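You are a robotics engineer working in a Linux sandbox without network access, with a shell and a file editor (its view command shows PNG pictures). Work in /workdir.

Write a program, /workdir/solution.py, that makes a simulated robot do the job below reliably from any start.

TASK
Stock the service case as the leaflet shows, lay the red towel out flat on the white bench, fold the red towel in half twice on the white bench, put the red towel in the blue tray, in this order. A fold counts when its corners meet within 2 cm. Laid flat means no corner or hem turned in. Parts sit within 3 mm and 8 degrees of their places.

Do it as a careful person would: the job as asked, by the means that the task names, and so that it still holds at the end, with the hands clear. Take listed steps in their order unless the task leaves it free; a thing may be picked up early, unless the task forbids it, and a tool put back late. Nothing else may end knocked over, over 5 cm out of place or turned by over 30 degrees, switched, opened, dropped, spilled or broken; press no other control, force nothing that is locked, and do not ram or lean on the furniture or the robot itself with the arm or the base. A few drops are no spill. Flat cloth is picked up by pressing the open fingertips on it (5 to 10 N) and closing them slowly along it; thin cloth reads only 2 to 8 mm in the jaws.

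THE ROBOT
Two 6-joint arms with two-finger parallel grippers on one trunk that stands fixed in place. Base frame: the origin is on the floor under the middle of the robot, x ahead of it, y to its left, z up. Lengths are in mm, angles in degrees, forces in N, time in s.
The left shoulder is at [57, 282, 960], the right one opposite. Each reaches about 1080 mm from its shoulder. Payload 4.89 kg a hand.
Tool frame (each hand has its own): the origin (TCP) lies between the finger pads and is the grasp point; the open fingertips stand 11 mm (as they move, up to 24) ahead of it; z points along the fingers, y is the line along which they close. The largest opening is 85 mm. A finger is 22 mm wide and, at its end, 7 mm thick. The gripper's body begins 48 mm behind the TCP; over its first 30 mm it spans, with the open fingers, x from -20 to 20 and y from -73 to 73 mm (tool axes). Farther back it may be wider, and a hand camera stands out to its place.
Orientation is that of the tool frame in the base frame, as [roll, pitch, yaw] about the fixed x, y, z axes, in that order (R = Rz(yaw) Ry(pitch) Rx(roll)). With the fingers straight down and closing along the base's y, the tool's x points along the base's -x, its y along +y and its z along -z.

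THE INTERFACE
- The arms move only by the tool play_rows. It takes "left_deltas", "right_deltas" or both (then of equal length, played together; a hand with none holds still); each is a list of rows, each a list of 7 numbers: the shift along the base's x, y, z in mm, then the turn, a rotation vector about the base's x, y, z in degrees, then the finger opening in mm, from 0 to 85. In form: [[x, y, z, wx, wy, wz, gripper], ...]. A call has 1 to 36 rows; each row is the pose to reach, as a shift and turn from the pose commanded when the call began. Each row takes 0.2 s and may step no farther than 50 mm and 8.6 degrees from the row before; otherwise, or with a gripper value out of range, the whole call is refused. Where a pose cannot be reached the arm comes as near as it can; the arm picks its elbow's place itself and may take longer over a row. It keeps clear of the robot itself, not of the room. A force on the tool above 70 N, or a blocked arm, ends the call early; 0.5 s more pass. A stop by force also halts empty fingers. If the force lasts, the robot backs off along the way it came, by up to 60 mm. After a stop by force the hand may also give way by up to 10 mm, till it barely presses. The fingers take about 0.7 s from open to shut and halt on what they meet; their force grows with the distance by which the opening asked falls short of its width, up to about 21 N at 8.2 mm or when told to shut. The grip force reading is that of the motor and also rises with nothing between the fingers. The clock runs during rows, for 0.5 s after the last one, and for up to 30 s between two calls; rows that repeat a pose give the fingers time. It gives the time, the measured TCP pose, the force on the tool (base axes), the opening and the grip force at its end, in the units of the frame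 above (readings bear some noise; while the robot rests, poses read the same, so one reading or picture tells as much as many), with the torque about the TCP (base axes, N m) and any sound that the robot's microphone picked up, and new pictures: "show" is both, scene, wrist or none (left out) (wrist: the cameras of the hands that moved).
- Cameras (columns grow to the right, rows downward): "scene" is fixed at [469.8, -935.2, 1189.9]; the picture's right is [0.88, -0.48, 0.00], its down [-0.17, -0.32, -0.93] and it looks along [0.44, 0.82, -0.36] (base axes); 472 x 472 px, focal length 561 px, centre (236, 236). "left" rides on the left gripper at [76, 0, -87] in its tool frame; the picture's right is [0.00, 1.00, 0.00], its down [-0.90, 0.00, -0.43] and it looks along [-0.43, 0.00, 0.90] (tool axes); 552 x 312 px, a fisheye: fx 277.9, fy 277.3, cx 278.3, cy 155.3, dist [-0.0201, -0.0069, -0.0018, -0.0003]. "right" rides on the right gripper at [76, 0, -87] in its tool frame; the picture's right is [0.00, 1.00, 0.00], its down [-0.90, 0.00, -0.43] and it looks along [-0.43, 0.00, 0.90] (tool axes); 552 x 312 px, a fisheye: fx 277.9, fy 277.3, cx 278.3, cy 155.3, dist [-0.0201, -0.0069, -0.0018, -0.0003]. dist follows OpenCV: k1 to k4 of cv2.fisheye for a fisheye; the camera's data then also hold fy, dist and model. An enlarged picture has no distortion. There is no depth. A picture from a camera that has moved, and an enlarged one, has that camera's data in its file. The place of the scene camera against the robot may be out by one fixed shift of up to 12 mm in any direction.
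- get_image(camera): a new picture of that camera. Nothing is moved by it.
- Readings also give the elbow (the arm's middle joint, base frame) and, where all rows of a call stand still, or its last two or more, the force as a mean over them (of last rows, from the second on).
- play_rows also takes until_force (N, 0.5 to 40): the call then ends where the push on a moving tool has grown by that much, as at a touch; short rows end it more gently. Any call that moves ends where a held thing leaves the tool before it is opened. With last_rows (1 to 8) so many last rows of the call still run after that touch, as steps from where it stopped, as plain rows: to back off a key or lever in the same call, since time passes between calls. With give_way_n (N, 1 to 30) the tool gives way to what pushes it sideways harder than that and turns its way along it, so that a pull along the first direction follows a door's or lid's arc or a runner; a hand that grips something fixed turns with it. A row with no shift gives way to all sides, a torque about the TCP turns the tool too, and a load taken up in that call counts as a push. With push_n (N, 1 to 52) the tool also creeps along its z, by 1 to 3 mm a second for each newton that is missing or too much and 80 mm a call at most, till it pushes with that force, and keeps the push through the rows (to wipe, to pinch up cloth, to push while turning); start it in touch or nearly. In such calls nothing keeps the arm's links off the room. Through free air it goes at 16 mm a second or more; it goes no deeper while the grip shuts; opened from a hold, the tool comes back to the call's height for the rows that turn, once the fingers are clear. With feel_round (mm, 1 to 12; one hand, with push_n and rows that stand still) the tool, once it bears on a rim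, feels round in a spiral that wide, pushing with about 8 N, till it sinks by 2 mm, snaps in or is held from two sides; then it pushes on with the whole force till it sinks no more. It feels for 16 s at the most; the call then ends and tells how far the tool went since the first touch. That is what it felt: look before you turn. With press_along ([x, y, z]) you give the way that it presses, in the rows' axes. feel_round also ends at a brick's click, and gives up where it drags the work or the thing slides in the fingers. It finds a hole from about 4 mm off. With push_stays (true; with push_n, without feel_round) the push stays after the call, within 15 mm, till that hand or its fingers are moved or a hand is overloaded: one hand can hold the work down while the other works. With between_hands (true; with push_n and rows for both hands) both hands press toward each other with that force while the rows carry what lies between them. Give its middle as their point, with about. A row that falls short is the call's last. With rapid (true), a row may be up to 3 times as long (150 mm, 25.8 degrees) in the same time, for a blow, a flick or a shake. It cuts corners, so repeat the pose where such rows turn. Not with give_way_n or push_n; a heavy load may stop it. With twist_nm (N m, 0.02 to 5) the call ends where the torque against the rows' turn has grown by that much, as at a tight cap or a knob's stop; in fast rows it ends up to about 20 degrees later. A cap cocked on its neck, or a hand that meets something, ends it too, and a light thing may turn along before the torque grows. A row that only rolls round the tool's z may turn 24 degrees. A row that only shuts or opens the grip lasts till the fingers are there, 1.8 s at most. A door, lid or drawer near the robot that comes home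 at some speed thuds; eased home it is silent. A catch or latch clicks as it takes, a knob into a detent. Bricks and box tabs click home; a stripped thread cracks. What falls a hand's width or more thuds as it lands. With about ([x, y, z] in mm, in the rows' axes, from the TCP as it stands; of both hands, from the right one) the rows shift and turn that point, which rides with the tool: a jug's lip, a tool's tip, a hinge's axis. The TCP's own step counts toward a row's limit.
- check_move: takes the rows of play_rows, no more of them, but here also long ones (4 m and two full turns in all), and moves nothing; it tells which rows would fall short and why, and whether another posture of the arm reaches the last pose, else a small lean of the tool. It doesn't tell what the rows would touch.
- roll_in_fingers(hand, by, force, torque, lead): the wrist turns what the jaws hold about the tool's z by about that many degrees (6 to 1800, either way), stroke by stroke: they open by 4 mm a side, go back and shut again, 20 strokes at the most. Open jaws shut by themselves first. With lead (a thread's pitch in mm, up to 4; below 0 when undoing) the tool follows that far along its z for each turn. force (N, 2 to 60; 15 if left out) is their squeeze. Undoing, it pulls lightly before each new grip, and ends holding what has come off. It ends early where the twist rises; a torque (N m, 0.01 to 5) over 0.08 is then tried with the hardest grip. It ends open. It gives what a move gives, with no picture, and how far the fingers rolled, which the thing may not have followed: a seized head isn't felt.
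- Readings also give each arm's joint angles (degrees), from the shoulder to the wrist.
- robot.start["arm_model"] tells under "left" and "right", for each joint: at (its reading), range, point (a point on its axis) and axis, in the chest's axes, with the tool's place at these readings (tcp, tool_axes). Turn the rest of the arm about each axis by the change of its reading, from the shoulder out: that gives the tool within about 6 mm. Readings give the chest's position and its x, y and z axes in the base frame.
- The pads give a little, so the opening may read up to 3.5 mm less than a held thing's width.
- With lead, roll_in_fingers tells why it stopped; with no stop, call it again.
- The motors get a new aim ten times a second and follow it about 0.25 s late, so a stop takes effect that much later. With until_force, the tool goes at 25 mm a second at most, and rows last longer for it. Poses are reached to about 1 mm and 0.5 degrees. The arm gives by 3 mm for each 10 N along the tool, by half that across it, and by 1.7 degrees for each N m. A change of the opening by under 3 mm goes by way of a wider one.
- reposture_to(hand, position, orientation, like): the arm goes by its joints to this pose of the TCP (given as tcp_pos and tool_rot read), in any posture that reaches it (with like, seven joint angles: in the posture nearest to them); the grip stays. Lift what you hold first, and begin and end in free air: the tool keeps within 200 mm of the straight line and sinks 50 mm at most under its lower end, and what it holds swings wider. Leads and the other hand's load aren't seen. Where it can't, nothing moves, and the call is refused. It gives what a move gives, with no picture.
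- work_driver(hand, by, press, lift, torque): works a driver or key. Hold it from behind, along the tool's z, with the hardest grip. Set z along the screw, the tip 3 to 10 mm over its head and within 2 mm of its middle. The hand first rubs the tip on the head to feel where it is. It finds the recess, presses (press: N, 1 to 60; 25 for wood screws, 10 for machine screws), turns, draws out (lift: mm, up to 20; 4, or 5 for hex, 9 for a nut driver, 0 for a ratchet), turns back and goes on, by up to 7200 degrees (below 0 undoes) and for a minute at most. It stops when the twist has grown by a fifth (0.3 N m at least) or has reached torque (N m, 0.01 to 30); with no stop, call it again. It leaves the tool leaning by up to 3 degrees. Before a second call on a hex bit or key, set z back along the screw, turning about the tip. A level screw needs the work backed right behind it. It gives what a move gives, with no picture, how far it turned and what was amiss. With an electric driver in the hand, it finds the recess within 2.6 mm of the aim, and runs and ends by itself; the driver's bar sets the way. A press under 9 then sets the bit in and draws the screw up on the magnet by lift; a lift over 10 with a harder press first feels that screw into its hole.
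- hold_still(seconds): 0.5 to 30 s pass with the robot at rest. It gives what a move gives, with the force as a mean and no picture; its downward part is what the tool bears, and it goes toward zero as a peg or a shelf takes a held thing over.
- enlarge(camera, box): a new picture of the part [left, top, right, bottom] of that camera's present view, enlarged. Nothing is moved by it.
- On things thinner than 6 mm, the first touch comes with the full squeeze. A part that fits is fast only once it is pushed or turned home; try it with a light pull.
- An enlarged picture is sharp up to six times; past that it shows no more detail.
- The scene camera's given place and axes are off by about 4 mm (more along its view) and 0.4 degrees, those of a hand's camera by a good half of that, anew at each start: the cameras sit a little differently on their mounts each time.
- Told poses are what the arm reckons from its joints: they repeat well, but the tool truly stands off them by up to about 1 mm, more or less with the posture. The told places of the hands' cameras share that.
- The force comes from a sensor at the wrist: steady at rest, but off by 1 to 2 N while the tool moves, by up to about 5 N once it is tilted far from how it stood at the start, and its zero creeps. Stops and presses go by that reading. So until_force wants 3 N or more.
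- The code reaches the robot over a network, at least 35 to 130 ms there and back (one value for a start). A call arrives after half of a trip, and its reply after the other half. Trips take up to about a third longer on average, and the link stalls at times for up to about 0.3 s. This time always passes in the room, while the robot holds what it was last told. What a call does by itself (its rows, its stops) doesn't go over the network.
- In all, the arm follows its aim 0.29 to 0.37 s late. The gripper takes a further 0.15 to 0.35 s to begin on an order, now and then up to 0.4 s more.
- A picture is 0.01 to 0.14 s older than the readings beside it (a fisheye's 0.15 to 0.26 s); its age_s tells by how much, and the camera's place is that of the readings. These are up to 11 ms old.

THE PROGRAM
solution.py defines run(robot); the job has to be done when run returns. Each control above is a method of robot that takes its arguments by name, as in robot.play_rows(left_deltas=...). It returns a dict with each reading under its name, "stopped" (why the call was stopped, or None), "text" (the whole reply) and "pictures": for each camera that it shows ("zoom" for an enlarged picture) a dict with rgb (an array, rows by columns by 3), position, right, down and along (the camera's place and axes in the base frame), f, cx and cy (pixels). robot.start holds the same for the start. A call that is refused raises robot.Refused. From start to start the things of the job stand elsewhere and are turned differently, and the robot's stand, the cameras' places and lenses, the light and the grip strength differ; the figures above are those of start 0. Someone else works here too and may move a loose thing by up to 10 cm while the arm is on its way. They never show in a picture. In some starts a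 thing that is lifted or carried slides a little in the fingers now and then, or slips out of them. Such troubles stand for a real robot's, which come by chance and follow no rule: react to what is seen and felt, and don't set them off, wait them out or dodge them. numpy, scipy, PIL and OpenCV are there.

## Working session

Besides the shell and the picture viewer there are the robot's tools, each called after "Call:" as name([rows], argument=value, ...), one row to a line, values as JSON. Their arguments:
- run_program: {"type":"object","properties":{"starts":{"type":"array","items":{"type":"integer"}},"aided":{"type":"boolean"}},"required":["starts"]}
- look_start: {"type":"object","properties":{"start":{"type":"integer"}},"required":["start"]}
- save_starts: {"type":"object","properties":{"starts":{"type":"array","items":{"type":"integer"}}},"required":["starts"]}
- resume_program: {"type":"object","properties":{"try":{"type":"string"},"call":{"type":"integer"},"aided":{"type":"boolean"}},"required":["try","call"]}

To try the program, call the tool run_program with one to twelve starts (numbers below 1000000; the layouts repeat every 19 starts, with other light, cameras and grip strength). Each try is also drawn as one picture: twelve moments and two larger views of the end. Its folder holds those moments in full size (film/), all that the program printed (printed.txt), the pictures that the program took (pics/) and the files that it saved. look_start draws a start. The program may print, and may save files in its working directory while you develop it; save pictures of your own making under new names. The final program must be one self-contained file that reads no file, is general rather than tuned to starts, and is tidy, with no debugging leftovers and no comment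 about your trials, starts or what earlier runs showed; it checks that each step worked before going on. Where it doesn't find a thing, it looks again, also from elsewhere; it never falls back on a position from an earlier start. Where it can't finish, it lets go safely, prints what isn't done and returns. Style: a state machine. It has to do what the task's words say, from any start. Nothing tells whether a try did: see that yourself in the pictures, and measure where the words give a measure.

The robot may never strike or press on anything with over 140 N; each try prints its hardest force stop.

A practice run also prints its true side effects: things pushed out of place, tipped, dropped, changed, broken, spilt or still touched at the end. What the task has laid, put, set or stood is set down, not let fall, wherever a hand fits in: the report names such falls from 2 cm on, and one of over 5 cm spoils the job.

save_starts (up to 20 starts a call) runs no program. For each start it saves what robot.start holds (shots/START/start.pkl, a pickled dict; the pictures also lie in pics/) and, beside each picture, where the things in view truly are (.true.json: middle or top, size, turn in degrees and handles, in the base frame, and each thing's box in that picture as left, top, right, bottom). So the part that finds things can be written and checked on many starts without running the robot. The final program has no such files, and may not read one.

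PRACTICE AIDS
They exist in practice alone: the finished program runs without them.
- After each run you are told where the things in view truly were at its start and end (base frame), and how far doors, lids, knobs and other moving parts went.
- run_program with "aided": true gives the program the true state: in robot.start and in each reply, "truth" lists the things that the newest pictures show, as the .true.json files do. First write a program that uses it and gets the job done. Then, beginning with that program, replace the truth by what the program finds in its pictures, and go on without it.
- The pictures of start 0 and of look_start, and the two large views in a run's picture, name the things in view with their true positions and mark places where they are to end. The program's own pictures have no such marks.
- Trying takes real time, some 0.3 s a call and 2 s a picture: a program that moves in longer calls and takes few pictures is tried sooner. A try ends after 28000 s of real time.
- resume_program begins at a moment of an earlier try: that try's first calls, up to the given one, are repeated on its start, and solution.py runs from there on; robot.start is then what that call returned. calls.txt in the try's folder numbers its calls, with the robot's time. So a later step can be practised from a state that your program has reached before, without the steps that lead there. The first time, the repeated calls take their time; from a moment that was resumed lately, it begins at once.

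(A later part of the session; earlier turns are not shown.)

```bash
cd /workdir && ls -la . src dev runs && wc -l src/*.py dev/*.py && cat src/00* src/10_geometry.py src/20_robot.py
```

```text
.:
total 72
drwxr-xr-x  9 agent agent  4096 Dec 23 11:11 .
drwxr-xr-x 22 root  root   4096 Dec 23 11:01 ..
drwxr-xr-x  2 agent agent  4096 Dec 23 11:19 dev
drwxr-xr-x  2 agent agent  4096 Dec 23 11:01 pics
drwxr-xr-x 18 agent agent  4096 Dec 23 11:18 runs
drwxr-xr-x 22 agent agent  4096 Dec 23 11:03 shots
-rw-r--r--  1 agent agent 33139 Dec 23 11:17 solution.py
drwxr-xr-x  2 agent agent  4096 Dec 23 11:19 src
drwxr-xr-x  3 agent agent  4096 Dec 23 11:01 start0
drwxr-xr-x  2 agent agent  4096 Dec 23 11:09 v

dev:
total 96
drwxr-xr-x 2 agent agent  4096 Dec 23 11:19 .
drwxr-xr-x 9 agent agent  4096 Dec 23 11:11 ..
-rw-r--r-- 1 agent agent 37425 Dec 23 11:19 _all.py
-rw-r--r-- 1 agent agent  4357 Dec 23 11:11 aided1.py
-rw-r--r-- 1 agent agent  1873 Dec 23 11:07 base.py
-rw-r--r-- 1 agent agent  1685 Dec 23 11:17 collect.py
-rw-r--r-- 1 agent agent   651 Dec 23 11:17 hook.py
-rw-r--r-- 1 agent agent  1822 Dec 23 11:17 lib.py
-rw-r--r-- 1 agent agent  4359 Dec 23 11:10 meas_case.py
-rw-r--r-- 1 agent agent   863 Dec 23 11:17 meas_parts.py
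-rw-r--r-- 1 agent agent  1010 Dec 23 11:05 mont.py
-rw-r--r-- 1 agent agent   341 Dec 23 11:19 t1.py
-rw-r--r-- 1 agent agent  1359 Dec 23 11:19 t2.py

runs:
total 72
drwxr-xr-x 18 agent agent 4096 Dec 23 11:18 .
drwxr-xr-x  9 agent agent 4096 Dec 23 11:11 ..
drwxr-xr-x  4 agent agent 4096 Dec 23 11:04 002_start0
drwxr-xr-x  4 agent agent 4096 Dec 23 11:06 003_start0
drwxr-xr-x  4 agent agent 4096 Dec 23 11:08 004_start3
drwxr-xr-x  4 agent agent 4096 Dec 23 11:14 005_start0
drwxr-xr-x  4 agent agent 4096 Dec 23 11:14 005_start1
drwxr-xr-x  4 agent agent 4096 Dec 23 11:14 005_start2
drwxr-xr-x  4 agent agent 4096 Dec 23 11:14 005_start4
drwxr-xr-x  4 agent agent 4096 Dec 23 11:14 005_start5
drwxr-xr-x  4 agent agent 4096 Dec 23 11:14 005_start6
drwxr-xr-x  4 agent agent 4096 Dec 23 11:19 006_start10
drwxr-xr-x  4 agent agent 4096 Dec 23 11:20 006_start11
drwxr-xr-x  4 agent agent 4096 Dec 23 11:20 006_start12
drwxr-xr-x  4 agent agent 4096 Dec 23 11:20 006_start18
drwxr-xr-x  4 agent agent 4096 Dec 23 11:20 006_start19
drwxr-xr-x  4 agent agent 4096 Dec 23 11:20 006_start5
drwxr-xr-x  4 agent agent 4096 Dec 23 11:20 006_start8

src:
total 56
drwxr-xr-x 2 agent agent  4096 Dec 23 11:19 .
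drwxr-xr-x 9 agent agent  4096 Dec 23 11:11 ..
-rw-r--r-- 1 agent agent  1901 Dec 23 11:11 10_geometry.py
-rw-r--r-- 1 agent agent  8298 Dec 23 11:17 20_robot.py
-rw-r--r-- 1 agent agent  9464 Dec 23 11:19 30_shapes.py
-rw-r--r-- 1 agent agent 11853 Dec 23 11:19 40_vision.py
-rw-r--r-- 1 agent agent  5909 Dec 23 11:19 50_finding.py
   77 src/10_geometry.py
  166 src/20_robot.py
  208 src/30_shapes.py
  221 src/40_vision.py
  123 src/50_finding.py
  795 dev/_all.py
   66 dev/aided1.py
   33 dev/base.py
   33 dev/collect.py
   16 dev/hook.py
   30 dev/lib.py
   73 dev/meas_case.py
   14 dev/meas_parts.py
   15 dev/mont.py
    6 dev/t1.py
   19 dev/t2.py
 1895 total
"""Stocks the service case, lays the red towel flat, folds it twice and puts it in the blue tray.

Lengths are in mm, angles in degrees, forces in N. A pose is a 4 x 4 matrix in the base frame.
"""
import itertools
from dataclasses import dataclass, field

import cv2
import numpy as np
from scipy import ndimage
from scipy.spatial.transform import Rotation

HANDS = ("left", "right")
UP = np.array([0.0, 0.0, 1.0])


# ---------------------------------------------------------------- geometry

def shift(x=0.0, y=0.0, z=0.0):
    pose = np.eye(4)
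    pose[:3, 3] = x, y, z
    return pose


def turn(x=0.0, y=0.0, z=0.0):
    """The pose that turns by this rotation vector."""
    pose = np.eye(4)
    pose[:3, :3] = cv2.Rodrigues(np.radians([x, y, z]))[0]
    return pose


def inverse(pose):
    return np.linalg.inv(pose)


def placed(pose, points):
    return np.asarray(points) @ pose[:3, :3].T + pose[:3, 3]


def rotation_vector(pose):
    return Rotation.from_matrix(pose[:3, :3]).as_rotvec(degrees=True)


def length(vectors):
    return np.linalg.norm(vectors, axis=-1)


def unit(vectors):
    return vectors / np.maximum(length(vectors), 1e-9)[..., None]


def wrapped(angle, period=360.0):
    return (angle + period / 2) % period - period / 2


def bearing(vector):
    return float(np.degrees(np.arctan2(vector[1], vector[0])))


def heading(angle):
    return np.array([np.cos(np.radians(angle)), np.sin(np.radians(angle))])


def angle_between(a, b):
    return np.degrees(np.arccos(np.clip((unit(a) * unit(b)).sum(-1), -1, 1)))


def swing(a, b):
    """The shortest turn that takes direction a to direction b."""
    return turn(*(unit(np.cross(a, b)) * angle_between(a, b)))


def tool_pose(position, yaw=0.0, lean=0.0):
    """Fingers down, the camera facing along yaw, the fingertips swung that way by lean."""
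    return shift(*position) @ turn(z=yaw) @ turn(y=180.0 - lean)


# ---------------------------------------------------------------- the robot

WIDE_OPEN = 85.0
PAD_HALF_WIDTH = 11.0


def fingertip(gap):
    """How far the fingertips stand ahead of the TCP at this opening."""
    return np.sqrt(57.0 ** 2 - (gap / 2 - 5.5) ** 2) - 33.0


def hand_boxes(gap):
    """The hand as boxes in its tool frame: rows of low corner and high corner."""
    tip, inner = fingertip(gap), gap / 2
    finger = [((-11, inner, tip - 40), (11, inner + 7.5, tip)),
              ((-8, inner, tip - 42), (8, inner + 14, tip - 6)),
              ((-15, inner, tip - 62), (15, inner + 33, tip - 40)),
              ((-20, inner + 5, -100), (20, max(inner + 33, 60), tip - 62))]
    mirrored = [((a[0], -b[1], a[2]), (b[0], -a[1], b[2])) for a, b in finger]
    body = [((-20, -68, -100), (20, 68, -48)), ((-39, -39, -300), (39, 39, -98)),
            ((-56, -18, -119), (-29, 18, -81)), ((30, -15, -125), (99, 15, -82))]
    return np.array(finger + mirrored + body, float)


def hand_distance(boxes, points):
    """Distance from points in the tool frame to the nearest box; below 0 inside."""
    beyond = np.maximum(boxes[:, None, 0] - points, points - boxes[:, None, 1])
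    return (length(np.maximum(beyond, 0)) + np.minimum(beyond.max(-1), 0)).min(0)


class Arm:
    """What one arm can reach in the posture that it starts in."""

    def __init__(self, model, chest):
        points, axes = np.array(model["point"]) + chest, unit(np.array(model["axis"]))
        across = axes[1]
        flat = points - np.outer(points @ across, across)
        self.base = points[0]
        self.offset = (points[5] - points[0]) @ across
        self.span = length(flat[3] - flat[1]) + length(flat[4] - flat[3])
        self.wrist = abs((points[6] - points[5]) @ axes[5])
        self.hand = abs((np.array(model["tcp"]) + chest - points[5]) @ axes[6])
        self.roll_limit = model["range"][6][1]

    def azimuth(self, pose):
        centre = pose[:3, 3] - self.hand * pose[:3, 2] - self.base
        return bearing(centre) - np.degrees(np.arcsin(self.offset / max(length(centre[:2]), 200.0)))

    def slack(self, pose):
        """Reach to spare at this tool pose; below 0 where the arm cannot take it."""
        across = np.append(heading(self.azimuth(pose) + 90), 0)
        link = unit(np.cross(pose[:3, 2], across))
        forearm_end = (pose[:3, 3] - self.hand * pose[:3, 2] - self.wrist * link
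                       - self.offset * across - self.base)
        roll = angle_between(pose[:3, 0], -link)
        sideways = abs(90 - angle_between(pose[:3, 2], across))
        return min(self.span - 8 - length(forearm_end), length(forearm_end) - 260,
                   3 * (self.roll_limit - 6 - roll), 3 * (68 - sideways))

    def path(self, start, end):
        """A straight path as a function of 0..1 that rolls the wrist the way its range allows."""
        def split(pose):
            lean = swing(-UP, pose[:3, 2])
            middle = self.azimuth(pose)
            yaw = middle + wrapped(bearing(-(inverse(lean) @ pose)[:3, 0]) - middle)
            return np.r_[pose[:3, 3], rotation_vector(lean), yaw]

        def at(share):
            v = first + share * (last - first)
            return shift(*v[:3]) @ turn(*v[3:6]) @ tool_pose((0, 0, 0), v[6])

        first, last = split(start), split(end)
        change = last - first
        return at, length(change[:3]), length(change[3:6]) + abs(change[6])


class Rig:
    """The robot's controls, in terms of poses."""

    def __init__(self, robot):
        self.robot = robot
        self.reading = robot.start
        chest = np.array(robot.start["chest position"])
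        self.arm = {hand: Arm(robot.start["arm_model"][hand], chest) for hand in HANDS}
        self.grip = {hand: min(self.gap(hand), WIDE_OPEN) for hand in HANDS}
        self.lens = robot.start["pictures"]
        self.mount = {hand: inverse(self.pose(hand)) @ camera_pose(self.lens[hand]) for hand in HANDS}
        self.mount_error = {hand: np.eye(4) for hand in HANDS}
        self.balance = {hand: white_balance(self.lens[hand]["rgb"]) for hand in HANDS}

    def pose(self, hand):
        pose = shift(*self.reading[hand + "_tcp_pos"])
        pose[:3, :3] = Rotation.from_euler("xyz", self.reading[hand + "_tool_rot"], degrees=True).as_matrix()
        return pose

    def gap(self, hand):
        return self.reading[hand + "_finger_gap"]

    def force(self, hand):
        return np.array(self.reading[hand + "_force"])

    def play(self, tracks, **options):
        """Plays, for each hand, a list of (pose, opening). Returns why it stopped early, or None."""
        count = len(next(iter(tracks.values())))
        origin = {hand: self.pose(hand) for hand in tracks}
        done = 0
        while done < count:
            rows = {hand: [] for hand in tracks}
            for index in range(done, min(done + 36, count)):
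                for hand, track in tracks.items():
                    pose, self.grip[hand] = track[index]
                    rows[hand].append([float(v) for v in (
                        *(pose[:3, 3] - origin[hand][:3, 3]),
                        *rotation_vector(pose @ inverse(origin[hand])), self.grip[hand])])
                done = index + 1
                if any(length(np.array(r[-1][3:6])) > 120 for r in rows.values()):
                    break
            self.reading = self.robot.play_rows(**{hand + "_deltas": r for hand, r in rows.items()}, **options)
            if self.reading["stopped"]:
                return self.reading["stopped"]
            origin = {hand: track[done - 1][0] for hand, track in tracks.items()}
        return None

    def move(self, goals, speed=220.0, grip=None, rest=0, **options):
        """Moves hands together along straight lines through their goal poses."""
        goals = {hand: [self.pose(hand), *np.reshape(poses, (-1, 4, 4))] for hand, poses in goals.items()}
        tracks = {hand: [] for hand in goals}
        for leg in range(1, len(next(iter(goals.values())))):
            paths = {hand: self.arm[hand].path(*poses[leg - 1:leg + 1]) for hand, poses in goals.items()}
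            count = max(int(np.ceil(max(way / (0.2 * speed), angle / 7.5, 1))) for _, way, angle in paths.values())
            for hand, (at, _, _) in paths.items():
                opening = self.grip[hand] if grip is None else grip
                tracks[hand] += [(at(row / count), opening) for row in range(1, count + 1)]
        return self.play({hand: track + track[-1:] * rest for hand, track in tracks.items()}, **options)

    def settle(self, hand, goal):
        """Takes out what is left between the hand and its goal in free air."""
        for _ in range(3):
            error = inverse(goal) @ self.pose(hand)
            if length(error[:3, 3]) < 0.3 and length(rotation_vector(error)) < 0.3:
                break
            self.move({hand: goal}, speed=60, rest=1)

    def set_grip(self, hands, opening, steps=1):
        self.play({hand: [(self.pose(hand), gap) for gap in
                          [*np.linspace(np.clip(self.gap(hand), 0, WIDE_OPEN), opening, steps + 1)[1:], opening, opening]]
                   for hand in hands})

    def look(self, hand, box):
        """An enlarged picture of a part of the hand camera's view."""
        picture = self.robot.enlarge(camera=hand, box=[int(v) for v in box])["pictures"]["zoom"]
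        return View(picture, self.pose(hand), self.gap(hand), self.mount_error[hand], self.balance[hand])

    def look_at(self, hand, points, margin=15.0):
        """An enlarged picture that holds these points with a margin round them."""
        lens = self.lens[hand]
        seen = placed(inverse(self.pose(hand) @ self.mount[hand]), np.reshape(points, (-1, 3)))
        angle = np.radians(angle_between(seen, UP))
        angle = angle * np.polyval([*lens["dist"][::-1], 1], angle ** 2)
        pixels = unit(seen[:, :2]) * angle[:, None] * lens["f"] + (lens["cx"], lens["cy"])
        size = np.array(lens["rgb"].shape[1::-1])
        middle = np.clip((pixels.max(0) + pixels.min(0)) / 2, 30, size - 30)
        half = np.maximum(np.ptp(pixels, axis=0) / 2 + margin * lens["f"] / length(seen).mean(), 46)
        return self.look(hand, [*np.maximum(middle - half, 0), *np.minimum(middle + half, size)])

cat: 'src/00*': No such file or directory
```

```bash
cd /workdir && cat src/30_shapes.py
```

```text
# ---------------------------------------------------------------- the things

def spaced(low, high, step):
    count = max(int(round((high - low) / step)), 1)
    return low + (np.arange(count) + 0.5) * (high - low) / count


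def ring(radius, step):
    angles = spaced(0, 2 * np.pi, min(step / radius, 0.5))
    return np.c_[np.cos(angles), np.sin(angles), 0 * angles]


@dataclass
class Round:
    """An upright cylinder or blunt cone, maybe bored through."""
    colour: str
    bottom: float
    top: float
    radius: float
    top_radius: float = None
    bore: float = 0.0
    at: tuple = (0.0, 0.0)
    footed: bool = True

    def __post_init__(self):
        self.top_radius = self.top_radius or self.radius
        self.origin = np.append(self.at, 0.0)

    def radius_at(self, z):
        return np.interp(z, [self.bottom, self.top], [self.radius, self.top_radius])

    def depth(self, points):
        r, z = length(points[..., :2] - self.at), points[..., 2]
        depth = np.minimum(self.radius_at(z) - r, np.minimum(z - self.bottom, self.top - z))
        return np.minimum(depth, r - self.bore) if self.bore else depth

    def edges(self, eye, step):
        rims = [(self.top_radius, self.top), (self.bore, self.top), (self.radius * self.footed, self.bottom)]
        for radius, z in rims:
            if radius:
                out = ring(radius, step)
                yield self.origin + radius * out + z * UP, np.cross(UP, out)
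        taper = (self.top_radius - self.radius) / (self.top - self.bottom)
        cosine = (self.radius + taper * (eye[2] - self.bottom)) / max(length(eye[:2] - self.at), 1e-6)
        if abs(cosine) < 0.9:
            foreshortening = length(unit(eye - self.origin)[:2])
            z = spaced(self.bottom, self.top, step / foreshortening)[:, None]
            for side in (1, -1):
                out = np.append(heading(bearing(eye[:2] - self.at) + side * np.degrees(np.arccos(cosine))), 0)
                yield self.origin + self.radius_at(z) * out + z * UP, unit(taper * out + UP) + 0 * z

    def skin(self, step):
        for z in spaced(self.bottom, self.top, step):
            yield self.origin + self.radius_at(z) * ring(self.radius_at(z), step) + z * UP
        for outer, z in ((self.top_radius, self.top), (self.radius, self.bottom)):
            for radius in spaced(self.bore, outer, step):
                yield self.origin + radius * ring(radius, step) + z * UP


@dataclass
class Block:
    """An upright box with blunt corners, or only its four walls."""
    colour: str
    bottom: float
    top: float
    half: tuple
    wall: float = 0.0
    at: tuple = (0.0, 0.0)
    footed: bool = True
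    corner: float = 0.5

    def depth(self, points):
        inward, z = (self.half - np.abs(points[..., :2] - self.at)).min(-1), points[..., 2]
        depth = np.minimum(inward, np.minimum(z - self.bottom, self.top - z))
        return np.minimum(depth, self.wall - inward) if self.wall else depth

    def frame(self, inset, z, step):
        for axis, side in itertools.product((0, 1), (1, -1)):
            reach = self.half[axis] - max(inset, self.corner)
            along = spaced(-reach, reach, step)[:, None]
            middle = np.append(self.at, z) + side * (self.half[1 - axis] - inset) * np.eye(3)[1 - axis]
            yield middle + along * np.eye(3)[axis], np.eye(3)[axis] + 0 * along

    def edges(self, eye, step):
        yield from self.frame(0, self.top, step)
        if self.wall:
            yield from self.frame(self.wall, self.top, step)
        if self.footed:
            yield from self.frame(0, self.bottom, step)
            z = spaced(self.bottom, self.top, step / max(length(unit(eye)[:2]), 0.1))[:, None]
            for signs in itertools.product((1, -1), repeat=2):
                yield np.append(np.multiply(signs, self.half) + self.at, 0) + z * UP, UP + 0 * z

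    def skin(self, step):
        levels = [(0, z) for z in spaced(self.bottom, self.top, step)]
        levels += itertools.product(spaced(0, self.wall or min(self.half), step), (self.top, self.bottom))
        for inset, z in levels:
            yield from (points for points, _ in self.frame(inset, z, step))


class Shape:
    """A rigid thing made of Rounds and Blocks; its origin is the middle of its foot."""

    def __init__(self, *pieces, step=1.5):
        self.pieces, self.step = pieces, step
        skins = [np.vstack(list(piece.skin(2.5 * step))) for piece in pieces]
        points = np.vstack(skins)
        outside = self.depth(points) < 0.1
        self.points = points[outside]
        self.colours = np.repeat([piece.colour for piece in pieces], [len(s) for s in skins])[outside]
        self.height = max(piece.top for piece in pieces)
        self.size = length(np.ptp(self.points, axis=0))

    def depth(self, points):
        return np.max([piece.depth(points) for piece in self.pieces], axis=0)

    def hides(self, points, eye):
        """Which points, given in the shape's frame, the shape hides from the eye."""
        rays = unit(eye - points)
        box = np.array([[self.points.min(0), self.points.max(0)]])
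        near, far = (t[0] for t in ray_spans(box, points, rays))
        near = np.maximum(near, 0)
        hidden = far > near
        steps = near[hidden, None] + (far - near)[hidden, None] * np.linspace(0.01, 1, 30) ** 1.5
        hidden[hidden] = (self.depth(points[hidden, None] + rays[hidden, None] * steps[..., None]) > 0.1).any(1)
        return hidden

    def edges(self, eye):
        lines = [line for piece in self.pieces for line in piece.edges(eye, self.step)]
        return np.vstack([line[0] for line in lines]), np.vstack([line[1] for line in lines])


def ray_spans(boxes, starts, rays):
    """Where each ray enters and leaves each box."""
    spans = (boxes[:, :, None] - starts) / np.where(np.abs(rays) < 1e-9, 1e-9, rays)
    return spans.min(1).max(-1), spans.max(1).min(-1)


@dataclass(eq=False)
class Part:
    name: str
    shape: Shape
    seat: tuple = None        # where its foot belongs in the case
    mark: tuple = None        # the colour to spot it by, and that colour's height
    grip_height: float = 0.0  # of the fingertips over its foot
    period: float = 0.0       # the turn after which it looks the same; 0 if any
    boxy: bool = False
    pose: np.ndarray = field(default=None, repr=False)


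CASE_FLOOR, CASE_SHOULDER, CASE_RIM = 5.0, 17.0, 22.0
COLUMN, ROW = 64.0, 47.0


def leaflet():
    """The parts in the order of the leaflet's steps, with their seats as it shows them from above."""
    return [
        Part("swab tube", Shape(Round("green", 0, 71, 9.5), Round("white", 71, 82, 10)),
             (COLUMN, ROW, CASE_FLOOR), ("green", 35), 30),
        Part("rod oil bottle", Shape(Round("white", 0, 47, 13), Round("white", 47, 54, 13, 6.8, footed=False),
                                     Round("red", 54, 63, 6.5), Round("red", 63, 76, 6.5, 1.8, footed=False)),
             (0, ROW, CASE_FLOOR), ("red", 63), 20),
        Part("belt carton", Shape(Block("blue", 0, 70, (25, 11))),
             (-COLUMN, ROW, CASE_FLOOR), ("blue", 40), 30, 180, True),
        Part("fuse carton", Shape(Block("orange", 0, 40, (18, 9))),
             (COLUMN, 0, CASE_FLOOR), ("orange", 22), 18, 180, True),
        Part("grease pot", Shape(Round("red", 0, 26, 19), Round("red", 26, 37, 19.8),
                                 Block("white", 37, 37.2, (14, 6), footed=False)),
             (0, 0, CASE_FLOOR), ("red", 20), 18, 180),
        Part("spare feed motor", Shape(Round("steel", 0, 44, 15.4), Round("dark", 44, 47, 15.4),
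                                       Round("brass", 51, 58, 6)),
             (-COLUMN, 0, CASE_FLOOR), ("brass", 55), 19),
        Part("small tape roll", Shape(Round("purple", 0, 19, 21.5, bore=14.2), Round("any", 0, 19, 14.2, bore=12.7)),
             (COLUMN, -ROW, CASE_SHOULDER), ("purple", 12), 2),
        Part("idler spring", Shape(Round("brass", 0, 41.5, 7.1, bore=5.6)),
             (0, -ROW, CASE_FLOOR), ("brass", 21), 10),
        Part("flanged idler", Shape(Round("white", 0, 3, 13, bore=3.5), Round("white", 3, 15, 10.5, bore=3.5),
                                    Round("white", 15, 18, 13, bore=3.5)),
             (-COLUMN, -ROW, CASE_SHOULDER), ("hole", 18), 1.5),
    ]


def cup(column, row, bore):
    return Round("dark", CASE_FLOOR, 21, bore + 2.6, bore=bore, at=(column * COLUMN, row * ROW), footed=False)


def bay(column, row, half):
    return Block("dark", CASE_FLOOR, 21, tuple(np.add(half, 2.8)), 2.8, (column * COLUMN, row * ROW), False, 3)


def peg(column, top, radius):
    return Round("dark", CASE_FLOOR, top, radius, at=(column * COLUMN, -ROW), footed=False)


CASE = Shape(Block("brass", 0, CASE_RIM, (103, 78), 3, footed=False, corner=10),
             cup(1, 1, 10.3), cup(0, 1, 13.8), cup(0, 0, 19.8), cup(-1, 0, 16.3),
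             bay(-1, 1, (25.7, 11.7)), bay(1, 0, (18.7, 9.7)),
             peg(1, CASE_SHOULDER, 19), peg(1, 31, 12.1), peg(0, 32, 4.6), peg(-1, CASE_SHOULDER, 8.8), peg(-1, 31, 3),
             step=3.0)
SPRING_STAND = Shape(Round("orange", 0, 6, 16), Round("any", 6, 17, 4, footed=False))
TRAY = Shape(Block("blue", 0, 30, (115, 95), 4, footed=False, corner=14), step=5.0)
BENCH_HALF = (335.0, 600.0)
BENCH = Shape(Block("any", -30, 0, BENCH_HALF, footed=False), step=10.0)
BENCH_HEIGHT = 740.0
PAD_INSET = 3.8
PAD = Shape(Block("any", 10, 11, (18.5, 2.5), at=(18.5, 0), footed=False), step=1.0)
```

```bash
cd /workdir && cat src/40_vision.py src/50_finding.py
```

```text
# ---------------------------------------------------------------- seeing

EDGE_BINS = 8
HUES = {"red": (-22, 12, 0.35), "orange": (9, 32, 0.45), "brass": (28, 62, 0.4), "green": (100, 170, 0.3),
        "blue": (195, 240, 0.4), "purple": (242, 300, 0.18)}


def camera_pose(picture):
    pose = shift(*picture["position"])
    pose[:3, :3] = Rotation.from_matrix(np.array([picture["right"], picture["down"], picture["along"]]).T).as_matrix()
    return pose


def white_balance(rgb):
    """Gains that turn the bright, pale part of a picture grey."""
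    pixels = np.reshape(rgb, (-1, 3)).astype(float)
    pale = pixels[(np.ptp(pixels, axis=1) < 0.35 * pixels.max(1)) & (pixels.min(1) > np.median(pixels.min(1)))]
    return pale.mean() / pale.mean(0) if len(pale) else np.ones(3)


class View:
    """One undistorted picture and the camera that took it."""

    def __init__(self, picture, tool, gap, mount_error, balance):
        self.rgb = np.asarray(picture["rgb"], np.float32) * np.float32(balance)
        self.f, self.centre = picture["f"], np.array([picture["cx"], picture["cy"]]) - 0.5
        self.told = camera_pose(picture)
        self.pose = self.told @ mount_error
        self.tool, self.gap = tool, gap
        self.smooth = cv2.GaussianBlur(self.rgb, (0, 0), 1.0)
        self.masks, self.edge_maps = {}, None

    def pixels(self, points):
        """Pixels of points in the camera's own frame."""
        return points[..., :2] / np.maximum(points[..., 2:], 1.0) * self.f + self.centre

    def project(self, points):
        return self.pixels(placed(inverse(self.pose), points))

    def on_plane(self, pixels, z):
        flat = (np.asarray(pixels, float) - self.centre) / self.f
        rays = np.concatenate([flat, np.ones_like(flat[..., :1])], -1) @ self.pose[:3, :3].T
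        return self.pose[:3, 3] + rays * (z - self.pose[2, 3]) / np.minimum(rays[..., 2:], -1e-3)

    def frames(self, pixels, margin=3):
        return ((pixels > margin) & (pixels < np.array(self.rgb.shape[1::-1]) - 1 - margin)).all(-1)

    def index(self, pixels):
        whole = np.clip(np.round(pixels), 0, np.array(self.rgb.shape[1::-1]) - 1).astype(int)
        return whole[..., 1], whole[..., 0]

    def shows(self, points, things=()):
        """Which points are in the picture, hidden neither by the hand nor by things (shape, pose)."""
        eye = self.pose[:3, 3]
        local, local_eye = placed(inverse(self.tool), points), placed(inverse(self.tool), eye)
        near, far = ray_spans(hand_boxes(self.gap)[:-1], local_eye, local - local_eye)
        shown = self.frames(self.project(points)) & ~((near < far) & (near < 0.99) & (far > 0)).any(0)
        for shape, pose in things:
            shown[shown] = ~shape.hides(placed(inverse(pose), points[shown]), placed(inverse(pose), eye))
        return shown

    def past_hand(self):
        """The pixels that the hand does not cover."""
        if "past hand" not in self.masks:
            height, width = self.rgb.shape[:2]
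            flat = (np.stack(np.meshgrid(spaced(0, width, 6), spaced(0, height, 6)), -1) - self.centre) / self.f
            points = placed(self.pose, 400 * np.dstack([flat, np.ones(flat.shape[:2])]))
            free = np.uint8(self.shows(points.reshape(-1, 3)).reshape(flat.shape[:2]))
            self.masks["past hand"] = cv2.resize(cv2.erode(free, None), (width, height)) > 0
        return self.masks["past hand"]

    def mask(self, colour):
        if colour not in self.masks:
            hue, saturation, value = cv2.split(cv2.cvtColor(self.smooth / 255, cv2.COLOR_RGB2HSV))
            if colour in HUES:
                low, high, least = HUES[colour]
                found = ((hue - low) % 360 < high - low) & (saturation > least) & (saturation * value > 0.055)
            elif colour == "hole":
                size = int(14 * self.f / 250) | 1
                around = cv2.morphologyEx(value, cv2.MORPH_CLOSE, np.ones((size, size), np.uint8))
                found = (value < 0.72 * around) & (around > 0.3) & (saturation * value < 0.12)
            else:
                found = {"white": (saturation < 0.3) & (value > 0.2), "steel": (saturation < 0.4) & (value > 0.15),
                         "dark": (value < 0.5) & (saturation * value < 0.12), "any": value >= 0}[colour]
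            self.masks[colour] = found
        return self.masks[colour]

    def blobs(self, colour, z, least, most):
        """Middles of the patches of a colour, taken to lie at height z, whose areas are within limits."""
        mask = cv2.morphologyEx(self.mask(colour).astype(np.uint8), cv2.MORPH_CLOSE, np.ones((3, 3), np.uint8))
        _, _, stats, middles = cv2.connectedComponentsWithStats(mask)
        points = self.on_plane(middles[1:], z)
        areas = stats[1:, cv2.CC_STAT_AREA] * (placed(inverse(self.pose), points)[:, 2] / self.f) ** 2
        return points[(areas > least) & (areas < most) & self.shows(points)]

    def edge_distances(self):
        """For each direction of the edge normal, the distance in pixels to the nearest such edge."""
        if self.edge_maps is None:
            dx, dy = cv2.Sobel(self.smooth, cv2.CV_32F, 1, 0), cv2.Sobel(self.smooth, cv2.CV_32F, 0, 1)
            channel = (dx * dx + dy * dy).argmax(-1)[..., None]
            dx, dy = (np.take_along_axis(d, channel, -1)[..., 0] * 8 for d in (dx, dy))
            grain = max(np.percentile(np.hypot(dx, dy), 40), 28.0)
            edges = cv2.Canny(dx.astype(np.int16), dy.astype(np.int16), 2.5 * grain, 4.5 * grain, L2gradient=True) > 0
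            angle = np.degrees(np.arctan2(dy, dx))
            self.edge_maps = np.array([
                cv2.distanceTransform(np.uint8(~(edges & (np.abs(wrapped(angle - k * 180 / EDGE_BINS, 180)) < 22))),
                                      cv2.DIST_L2, 3) for k in range(EDGE_BINS)])
        return self.edge_maps

    def outline(self, shape, pose, others=()):
        """The edge points of a shape that this view shows, and their directions, in the shape's frame."""
        points, directions = shape.edges(placed(inverse(pose), self.pose[:3, 3]))
        shown = self.shows(placed(pose, points), [(shape, pose), *others])
        return points[shown], directions[shown]

    def edge_offsets(self, pixels, normals, reach):
        """How far along its normal each pixel is from a clear edge; NaN where there is none."""
        steps = np.arange(-np.ceil(reach) - 1.5, np.ceil(reach) + 1.6, 0.5)
        lines = np.float32(pixels[:, None] + normals[:, None] * steps[:, None])
        profile = cv2.remap(self.smooth, lines[..., 0], lines[..., 1], cv2.INTER_CUBIC, None, cv2.BORDER_REPLICATE)
        slope = length(profile[:, 2:] - profile[:, :-2])
        before, middle, after = slope[:, :-2], slope[:, 1:-1], slope[:, 2:]
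        merit = np.sqrt(middle) * ((middle >= before) & (middle > after) & (middle > 2.5))
        merit = merit * np.exp(-(steps[2:-2] / reach) ** 2)
        pick = np.arange(len(pixels)), merit.argmax(1)
        fine = 0.25 * (after[pick] - before[pick]) / np.maximum(2 * middle[pick] - before[pick] - after[pick], 1e-6)
        return np.where(merit[pick] > 0, steps[2:-2][pick[1]] + fine, np.nan)


def edge_match(shape, pose, shifts, views, slack, others=()):
    """For each shift of the pose, the share of the outline that lies within about slack of an edge."""
    total, count = np.zeros(len(shifts)), 0
    for view in views:
        points, directions = view.outline(shape, pose, others)
        if not len(points):
            continue
        thin = slice(None, None, len(points) // 200 + 1)
        seen = inverse(view.pose) @ pose
        points, ahead = placed(seen, points[thin]), placed(seen, points[thin] + directions[thin])
        along = view.pixels(ahead) - view.pixels(points)
        bins = np.round(np.arctan2(along[:, 0], -along[:, 1]) / np.pi * EDGE_BINS).astype(int) % EDGE_BINS
        pixels = view.pixels(points + (shifts @ view.pose[:3, :3])[:, None])
        distances = view.edge_distances()[(bins, *view.index(pixels))]
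        total += np.exp(-(np.minimum(distances, 99) / np.hypot(slack * view.f / points[:, 2], 1.3)) ** 2).sum(1)
        count += len(points)
    return total / max(count, 25)


def colour_match(shape, pose, views, others=()):
    """How well the shape's colours agree with the pictures, 0 to 1, each colour counting alike."""
    hits = {colour: [] for colour in set(shape.colours)}
    points = placed(pose, shape.points)
    for view in views:
        shown = view.shows(points, [(shape, pose), *others])
        for colour, found in hits.items():
            found.extend(view.mask(colour)[view.index(view.project(points[shown & (shape.colours == colour)]))])
    shares = [np.mean(found) for found in hits.values() if len(found) > 3]
    return float(np.prod(shares) ** (1 / len(shares))) if shares else 0.0


def grid(reach, step):
    line = np.arange(-reach, reach + step / 2, step)
    return np.array([(x, y, 0.0) for x in line for y in line])


def search(shape, guesses, views, reach, step, others=()):
    """The best of the guessed poses, each slid over the bench by up to reach. Returns (match, pose)."""
    shifts, best = grid(reach, step), (-1.0, None)
    for guess in guesses:
        match = edge_match(shape, guess, shifts, views, step, others)
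        if match.max() > best[0]:
            best = match.max(), shift(*shifts[match.argmax()]) @ guess
    return best


def align(scene, spread, reaches=(3.0, 2.0, 1.2, 0.8, 0.6), others=(), start=None):
    """Fits unknowns so that outlines meet the edges in the pictures.

    scene(x) lists (shape, its pose, view, camera pose); spread is how far each unknown is expected to stray.
    """
    spread = np.asarray(spread, float)
    x = np.zeros(len(spread)) if start is None else np.array(start, float)
    for reach in reaches:
        nudged = [scene(x + 0.01 * step) for step in np.eye(len(x))]
        slopes, gaps = [np.zeros((0, len(x)))], [np.zeros(0)]
        for k, (shape, pose, view, camera) in enumerate(scene(x)):
            points, directions = view.outline(shape, pose, others)
            if not len(points):
                continue
            seen = placed(inverse(camera) @ pose, points)
            pixels = view.pixels(seen)
            normals = unit(view.pixels(placed(inverse(camera) @ pose, points + directions)) - pixels)[:, ::-1] * (1, -1)
            window = max(reach * view.f / np.median(seen[:, 2]), 1.5)
            offsets = view.edge_offsets(pixels, normals, window)
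            slope = np.stack([((view.pixels(placed(inverse(s[k][3]) @ s[k][1], points)) - pixels) * normals).sum(1)
                              for s in nudged], 1) / 0.01
            slopes.append(slope[~np.isnan(offsets)] / window)
            gaps.append(offsets[~np.isnan(offsets)] / window)
        slope, gap, step = np.vstack(slopes), np.concatenate(gaps), np.zeros(len(x))
        for width in (1.0, 0.6, 0.4, 0.3, 0.3):
            weight = 1 / (1 + ((gap - slope @ step) / width) ** 2) ** 2
            step = np.linalg.solve((slope.T * weight) @ slope + np.diag(spread ** -2),
                                   (slope.T * weight) @ gap - x / spread ** 2)
        x = x + step
    return x


def slid(pose, x):
    """A pose moved by x, y, z and turned about the upright through its origin."""
    return shift(*(pose[:3, 3] + x[:3])) @ turn(z=x[3]) @ shift(*-pose[:3, 3]) @ pose


def refine(shape, pose, views, spread=(10, 10, 0.01, 20), others=(), reaches=(3.0, 2.0, 1.2, 0.8, 0.6)):
    """The exact pose of a thing that stands on the bench."""
    return slid(pose, align(lambda x: [(shape, slid(pose, x), v, v.pose) for v in views], spread, reaches, others))


def likeness(shape, pose, views, others=()):
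    return edge_match(shape, pose, np.zeros((1, 3)), views, 0.6, others)[0] * colour_match(shape, pose, views, others)


# ---------------------------------------------------------------- finding things

class Plan:
    """A level sheet of square cells onto which pictures are laid, as if seen from above."""

    def __init__(self, middle, half, z, cell=2.0):
        self.corner, self.cell = np.asarray(middle[:2], float) - half, cell
        x, y = np.meshgrid(*(np.arange(0, 2 * h, cell) for h in np.broadcast_to(half, 2)))
        self.points = np.dstack([x + self.corner[0], y + self.corner[1], np.full(x.shape, z)])

    def to_bench(self, cells):
        return np.asarray(cells) * self.cell + self.corner

    def to_cells(self, points):
        return (np.asarray(points)[..., :2] - self.corner) / self.cell

    def lay(self, view, image):
        """The image of a view on the sheet, and the cells that the view shows."""
        pixels = np.float32(view.project(self.points))
        return (cv2.remap(np.float32(image), pixels, None, cv2.INTER_LINEAR),
                cv2.remap(np.float32(view.past_hand()), pixels, None, cv2.INTER_NEAREST) > 0)

    def cover(self, views, *colours):
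        """The cells that have one of the colours in most of the views that show them."""
        votes = 0.0
        for view in views:
            found, shown = self.lay(view, np.any([view.mask(colour) for colour in colours], axis=0))
            votes = votes + shown * (found - 0.5)
        return np.uint8(votes > 0)

    def patches(self, cover, least):
        """The outlines of the patches with at least this area."""
        outlines, _ = cv2.findContours(cover, cv2.RETR_EXTERNAL, cv2.CHAIN_APPROX_NONE)
        return [self.to_bench(o[:, 0]) for o in outlines if cv2.contourArea(o) * self.cell ** 2 >= least]


def disc(radius):
    return cv2.getStructuringElement(cv2.MORPH_ELLIPSE, (2 * int(radius) + 1,) * 2)


def on_bench(bench, points, margin=0.0):
    return (np.abs(placed(inverse(bench), points)[..., :2]) < np.subtract(BENCH_HALF, margin)).all(-1)


def find_bench(views):
    """The pose of the bench top, from its front edge and its ends."""
    guess = shift(950, 0, BENCH_HEIGHT)
    for axis, reach in ((0, 120), (1, 260), (0, 12)):
        shifts = np.outer(np.arange(-reach, reach, 2.0), np.eye(3)[axis])
        match = edge_match(BENCH, guess, shifts, views, 3.0)
        guess = shift(*shifts[match.argmax()]) @ guess
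    return refine(BENCH, guess, views, (5, 5, 0.01, 1), reaches=(6, 4, 3))


def find_container(shape, colours, bench, views, others=()):
    """Finds the case or the tray by its colours. Returns (likeness, pose)."""
    plan = Plan(bench[:3, 3], BENCH_HALF, bench[2, 3] + 0.7 * shape.height, 3.0)
    cover = cv2.morphologyEx(plan.cover(views, *colours), cv2.MORPH_CLOSE, disc(2))
    half = np.array(shape.pieces[0].half)
    best, guesses = (0.0, None), []
    for yaw in range(0, 180, 6):
        local = np.abs(placed(turn(z=-yaw), Plan((0, 0), 181.5, 0, plan.cell).points + (1.5, 1.5, 0))[..., :2])
        inner, outer = (local < half).all(-1), (local < half + 18).all(-1)
        stencil = inner / inner.sum() - (outer & ~inner) / (outer & ~inner).sum()
        _, fit, _, cell = cv2.minMaxLoc(cv2.filter2D(np.float32(cover), -1, stencil, borderType=cv2.BORDER_REPLICATE))
        guesses.append((fit, yaw, plan.to_bench(cell)))
    fit, yaw, middle = max(guesses, key=lambda guess: guess[0])
    if fit < 0.4:
        return best
    middle = shift(*middle, bench[2, 3])
    views = best_views(views, placed(middle @ turn(z=yaw), shape.points[::20]))
    for flip in (0, 180):
        _, pose = search(shape, [middle @ turn(z=yaw + flip + d) for d in range(-6, 7, 2)], views, 14, 2, others)
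        pose = refine(shape, pose, views, others=others)
        best = max(best, (edge_match(shape, pose, np.zeros((1, 3)), views, 1.5, others)[0], pose), key=lambda b: b[0])
    return best


def best_views(views, points, count=3):
    def worth(view):
        return view.shows(points).mean() ** 2 * view.f / length(points.mean(0) - view.pose[:3, 3])
    ranked = sorted(views, key=worth, reverse=True)[:count]
    return [view for view in ranked if worth(view) >= 0.5 * worth(ranked[0])]


def calibrate(case, views, pad_views):
    """The error of a hand camera's mount and the pose of the case, from pictures of the case and of the pads."""
    def mount(x):
        return shift(*x[:3]) @ turn(*x[3:6])

    def scene(x):
        items = [(CASE, slid(case, x[6:]), view) for view in views]
        items += [(PAD, view.tool @ shift(0, side * (view.gap / 2 + PAD_INSET), fingertip(view.gap)) @ turn(y=90), view)
                  for view in pad_views for side in (1, -1)]
        return [(shape, pose, view, view.told @ mount(x)) for shape, pose, view in items]

    x = align(scene, [3, 3, 3, 0.4, 0.4, 0.4, 10, 10, 5, 5], (7, 5, 4, 3, 2, 1.5, 1.2, 1.0, 0.8))
    return mount(x), slid(case, x[6:])


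def upright_guesses(part, spot):
    return [shift(*spot) @ turn(z=yaw) for yaw in np.arange(0, max(part.period, 1), 10)]


def fit_part(part, guesses, views, reach, others=()):
    """The best fit of a part near the guesses. Returns (likeness, pose)."""
    _, pose = search(part.shape, guesses, views, reach, 2.0, others)
    _, pose = search(part.shape, [slid(pose, (0, 0, 0, yaw)) for yaw in range(-6, 7, 3)], views, 2.1, 0.7, others)
    pose = refine(part.shape, pose, views, others=others, reaches=(1.5, 1.0, 0.7, 0.5))
    return likeness(part.shape, pose, views, others), pose


def spots(part, bench, views):
    """Places on the bench where the views show a patch of the part's colour."""
    colour, height = part.mark
    found = []
    for view in views:
        for point in view.blobs(colour, bench[2, 3] + height, *((6, 90) if colour == "hole" else (40, 9000))):
            if on_bench(bench, point, -15) and all(length(point[:2] - other[:2]) > 9 for other in found):
                found.append(np.append(point[:2], bench[2, 3]))
    return found
```

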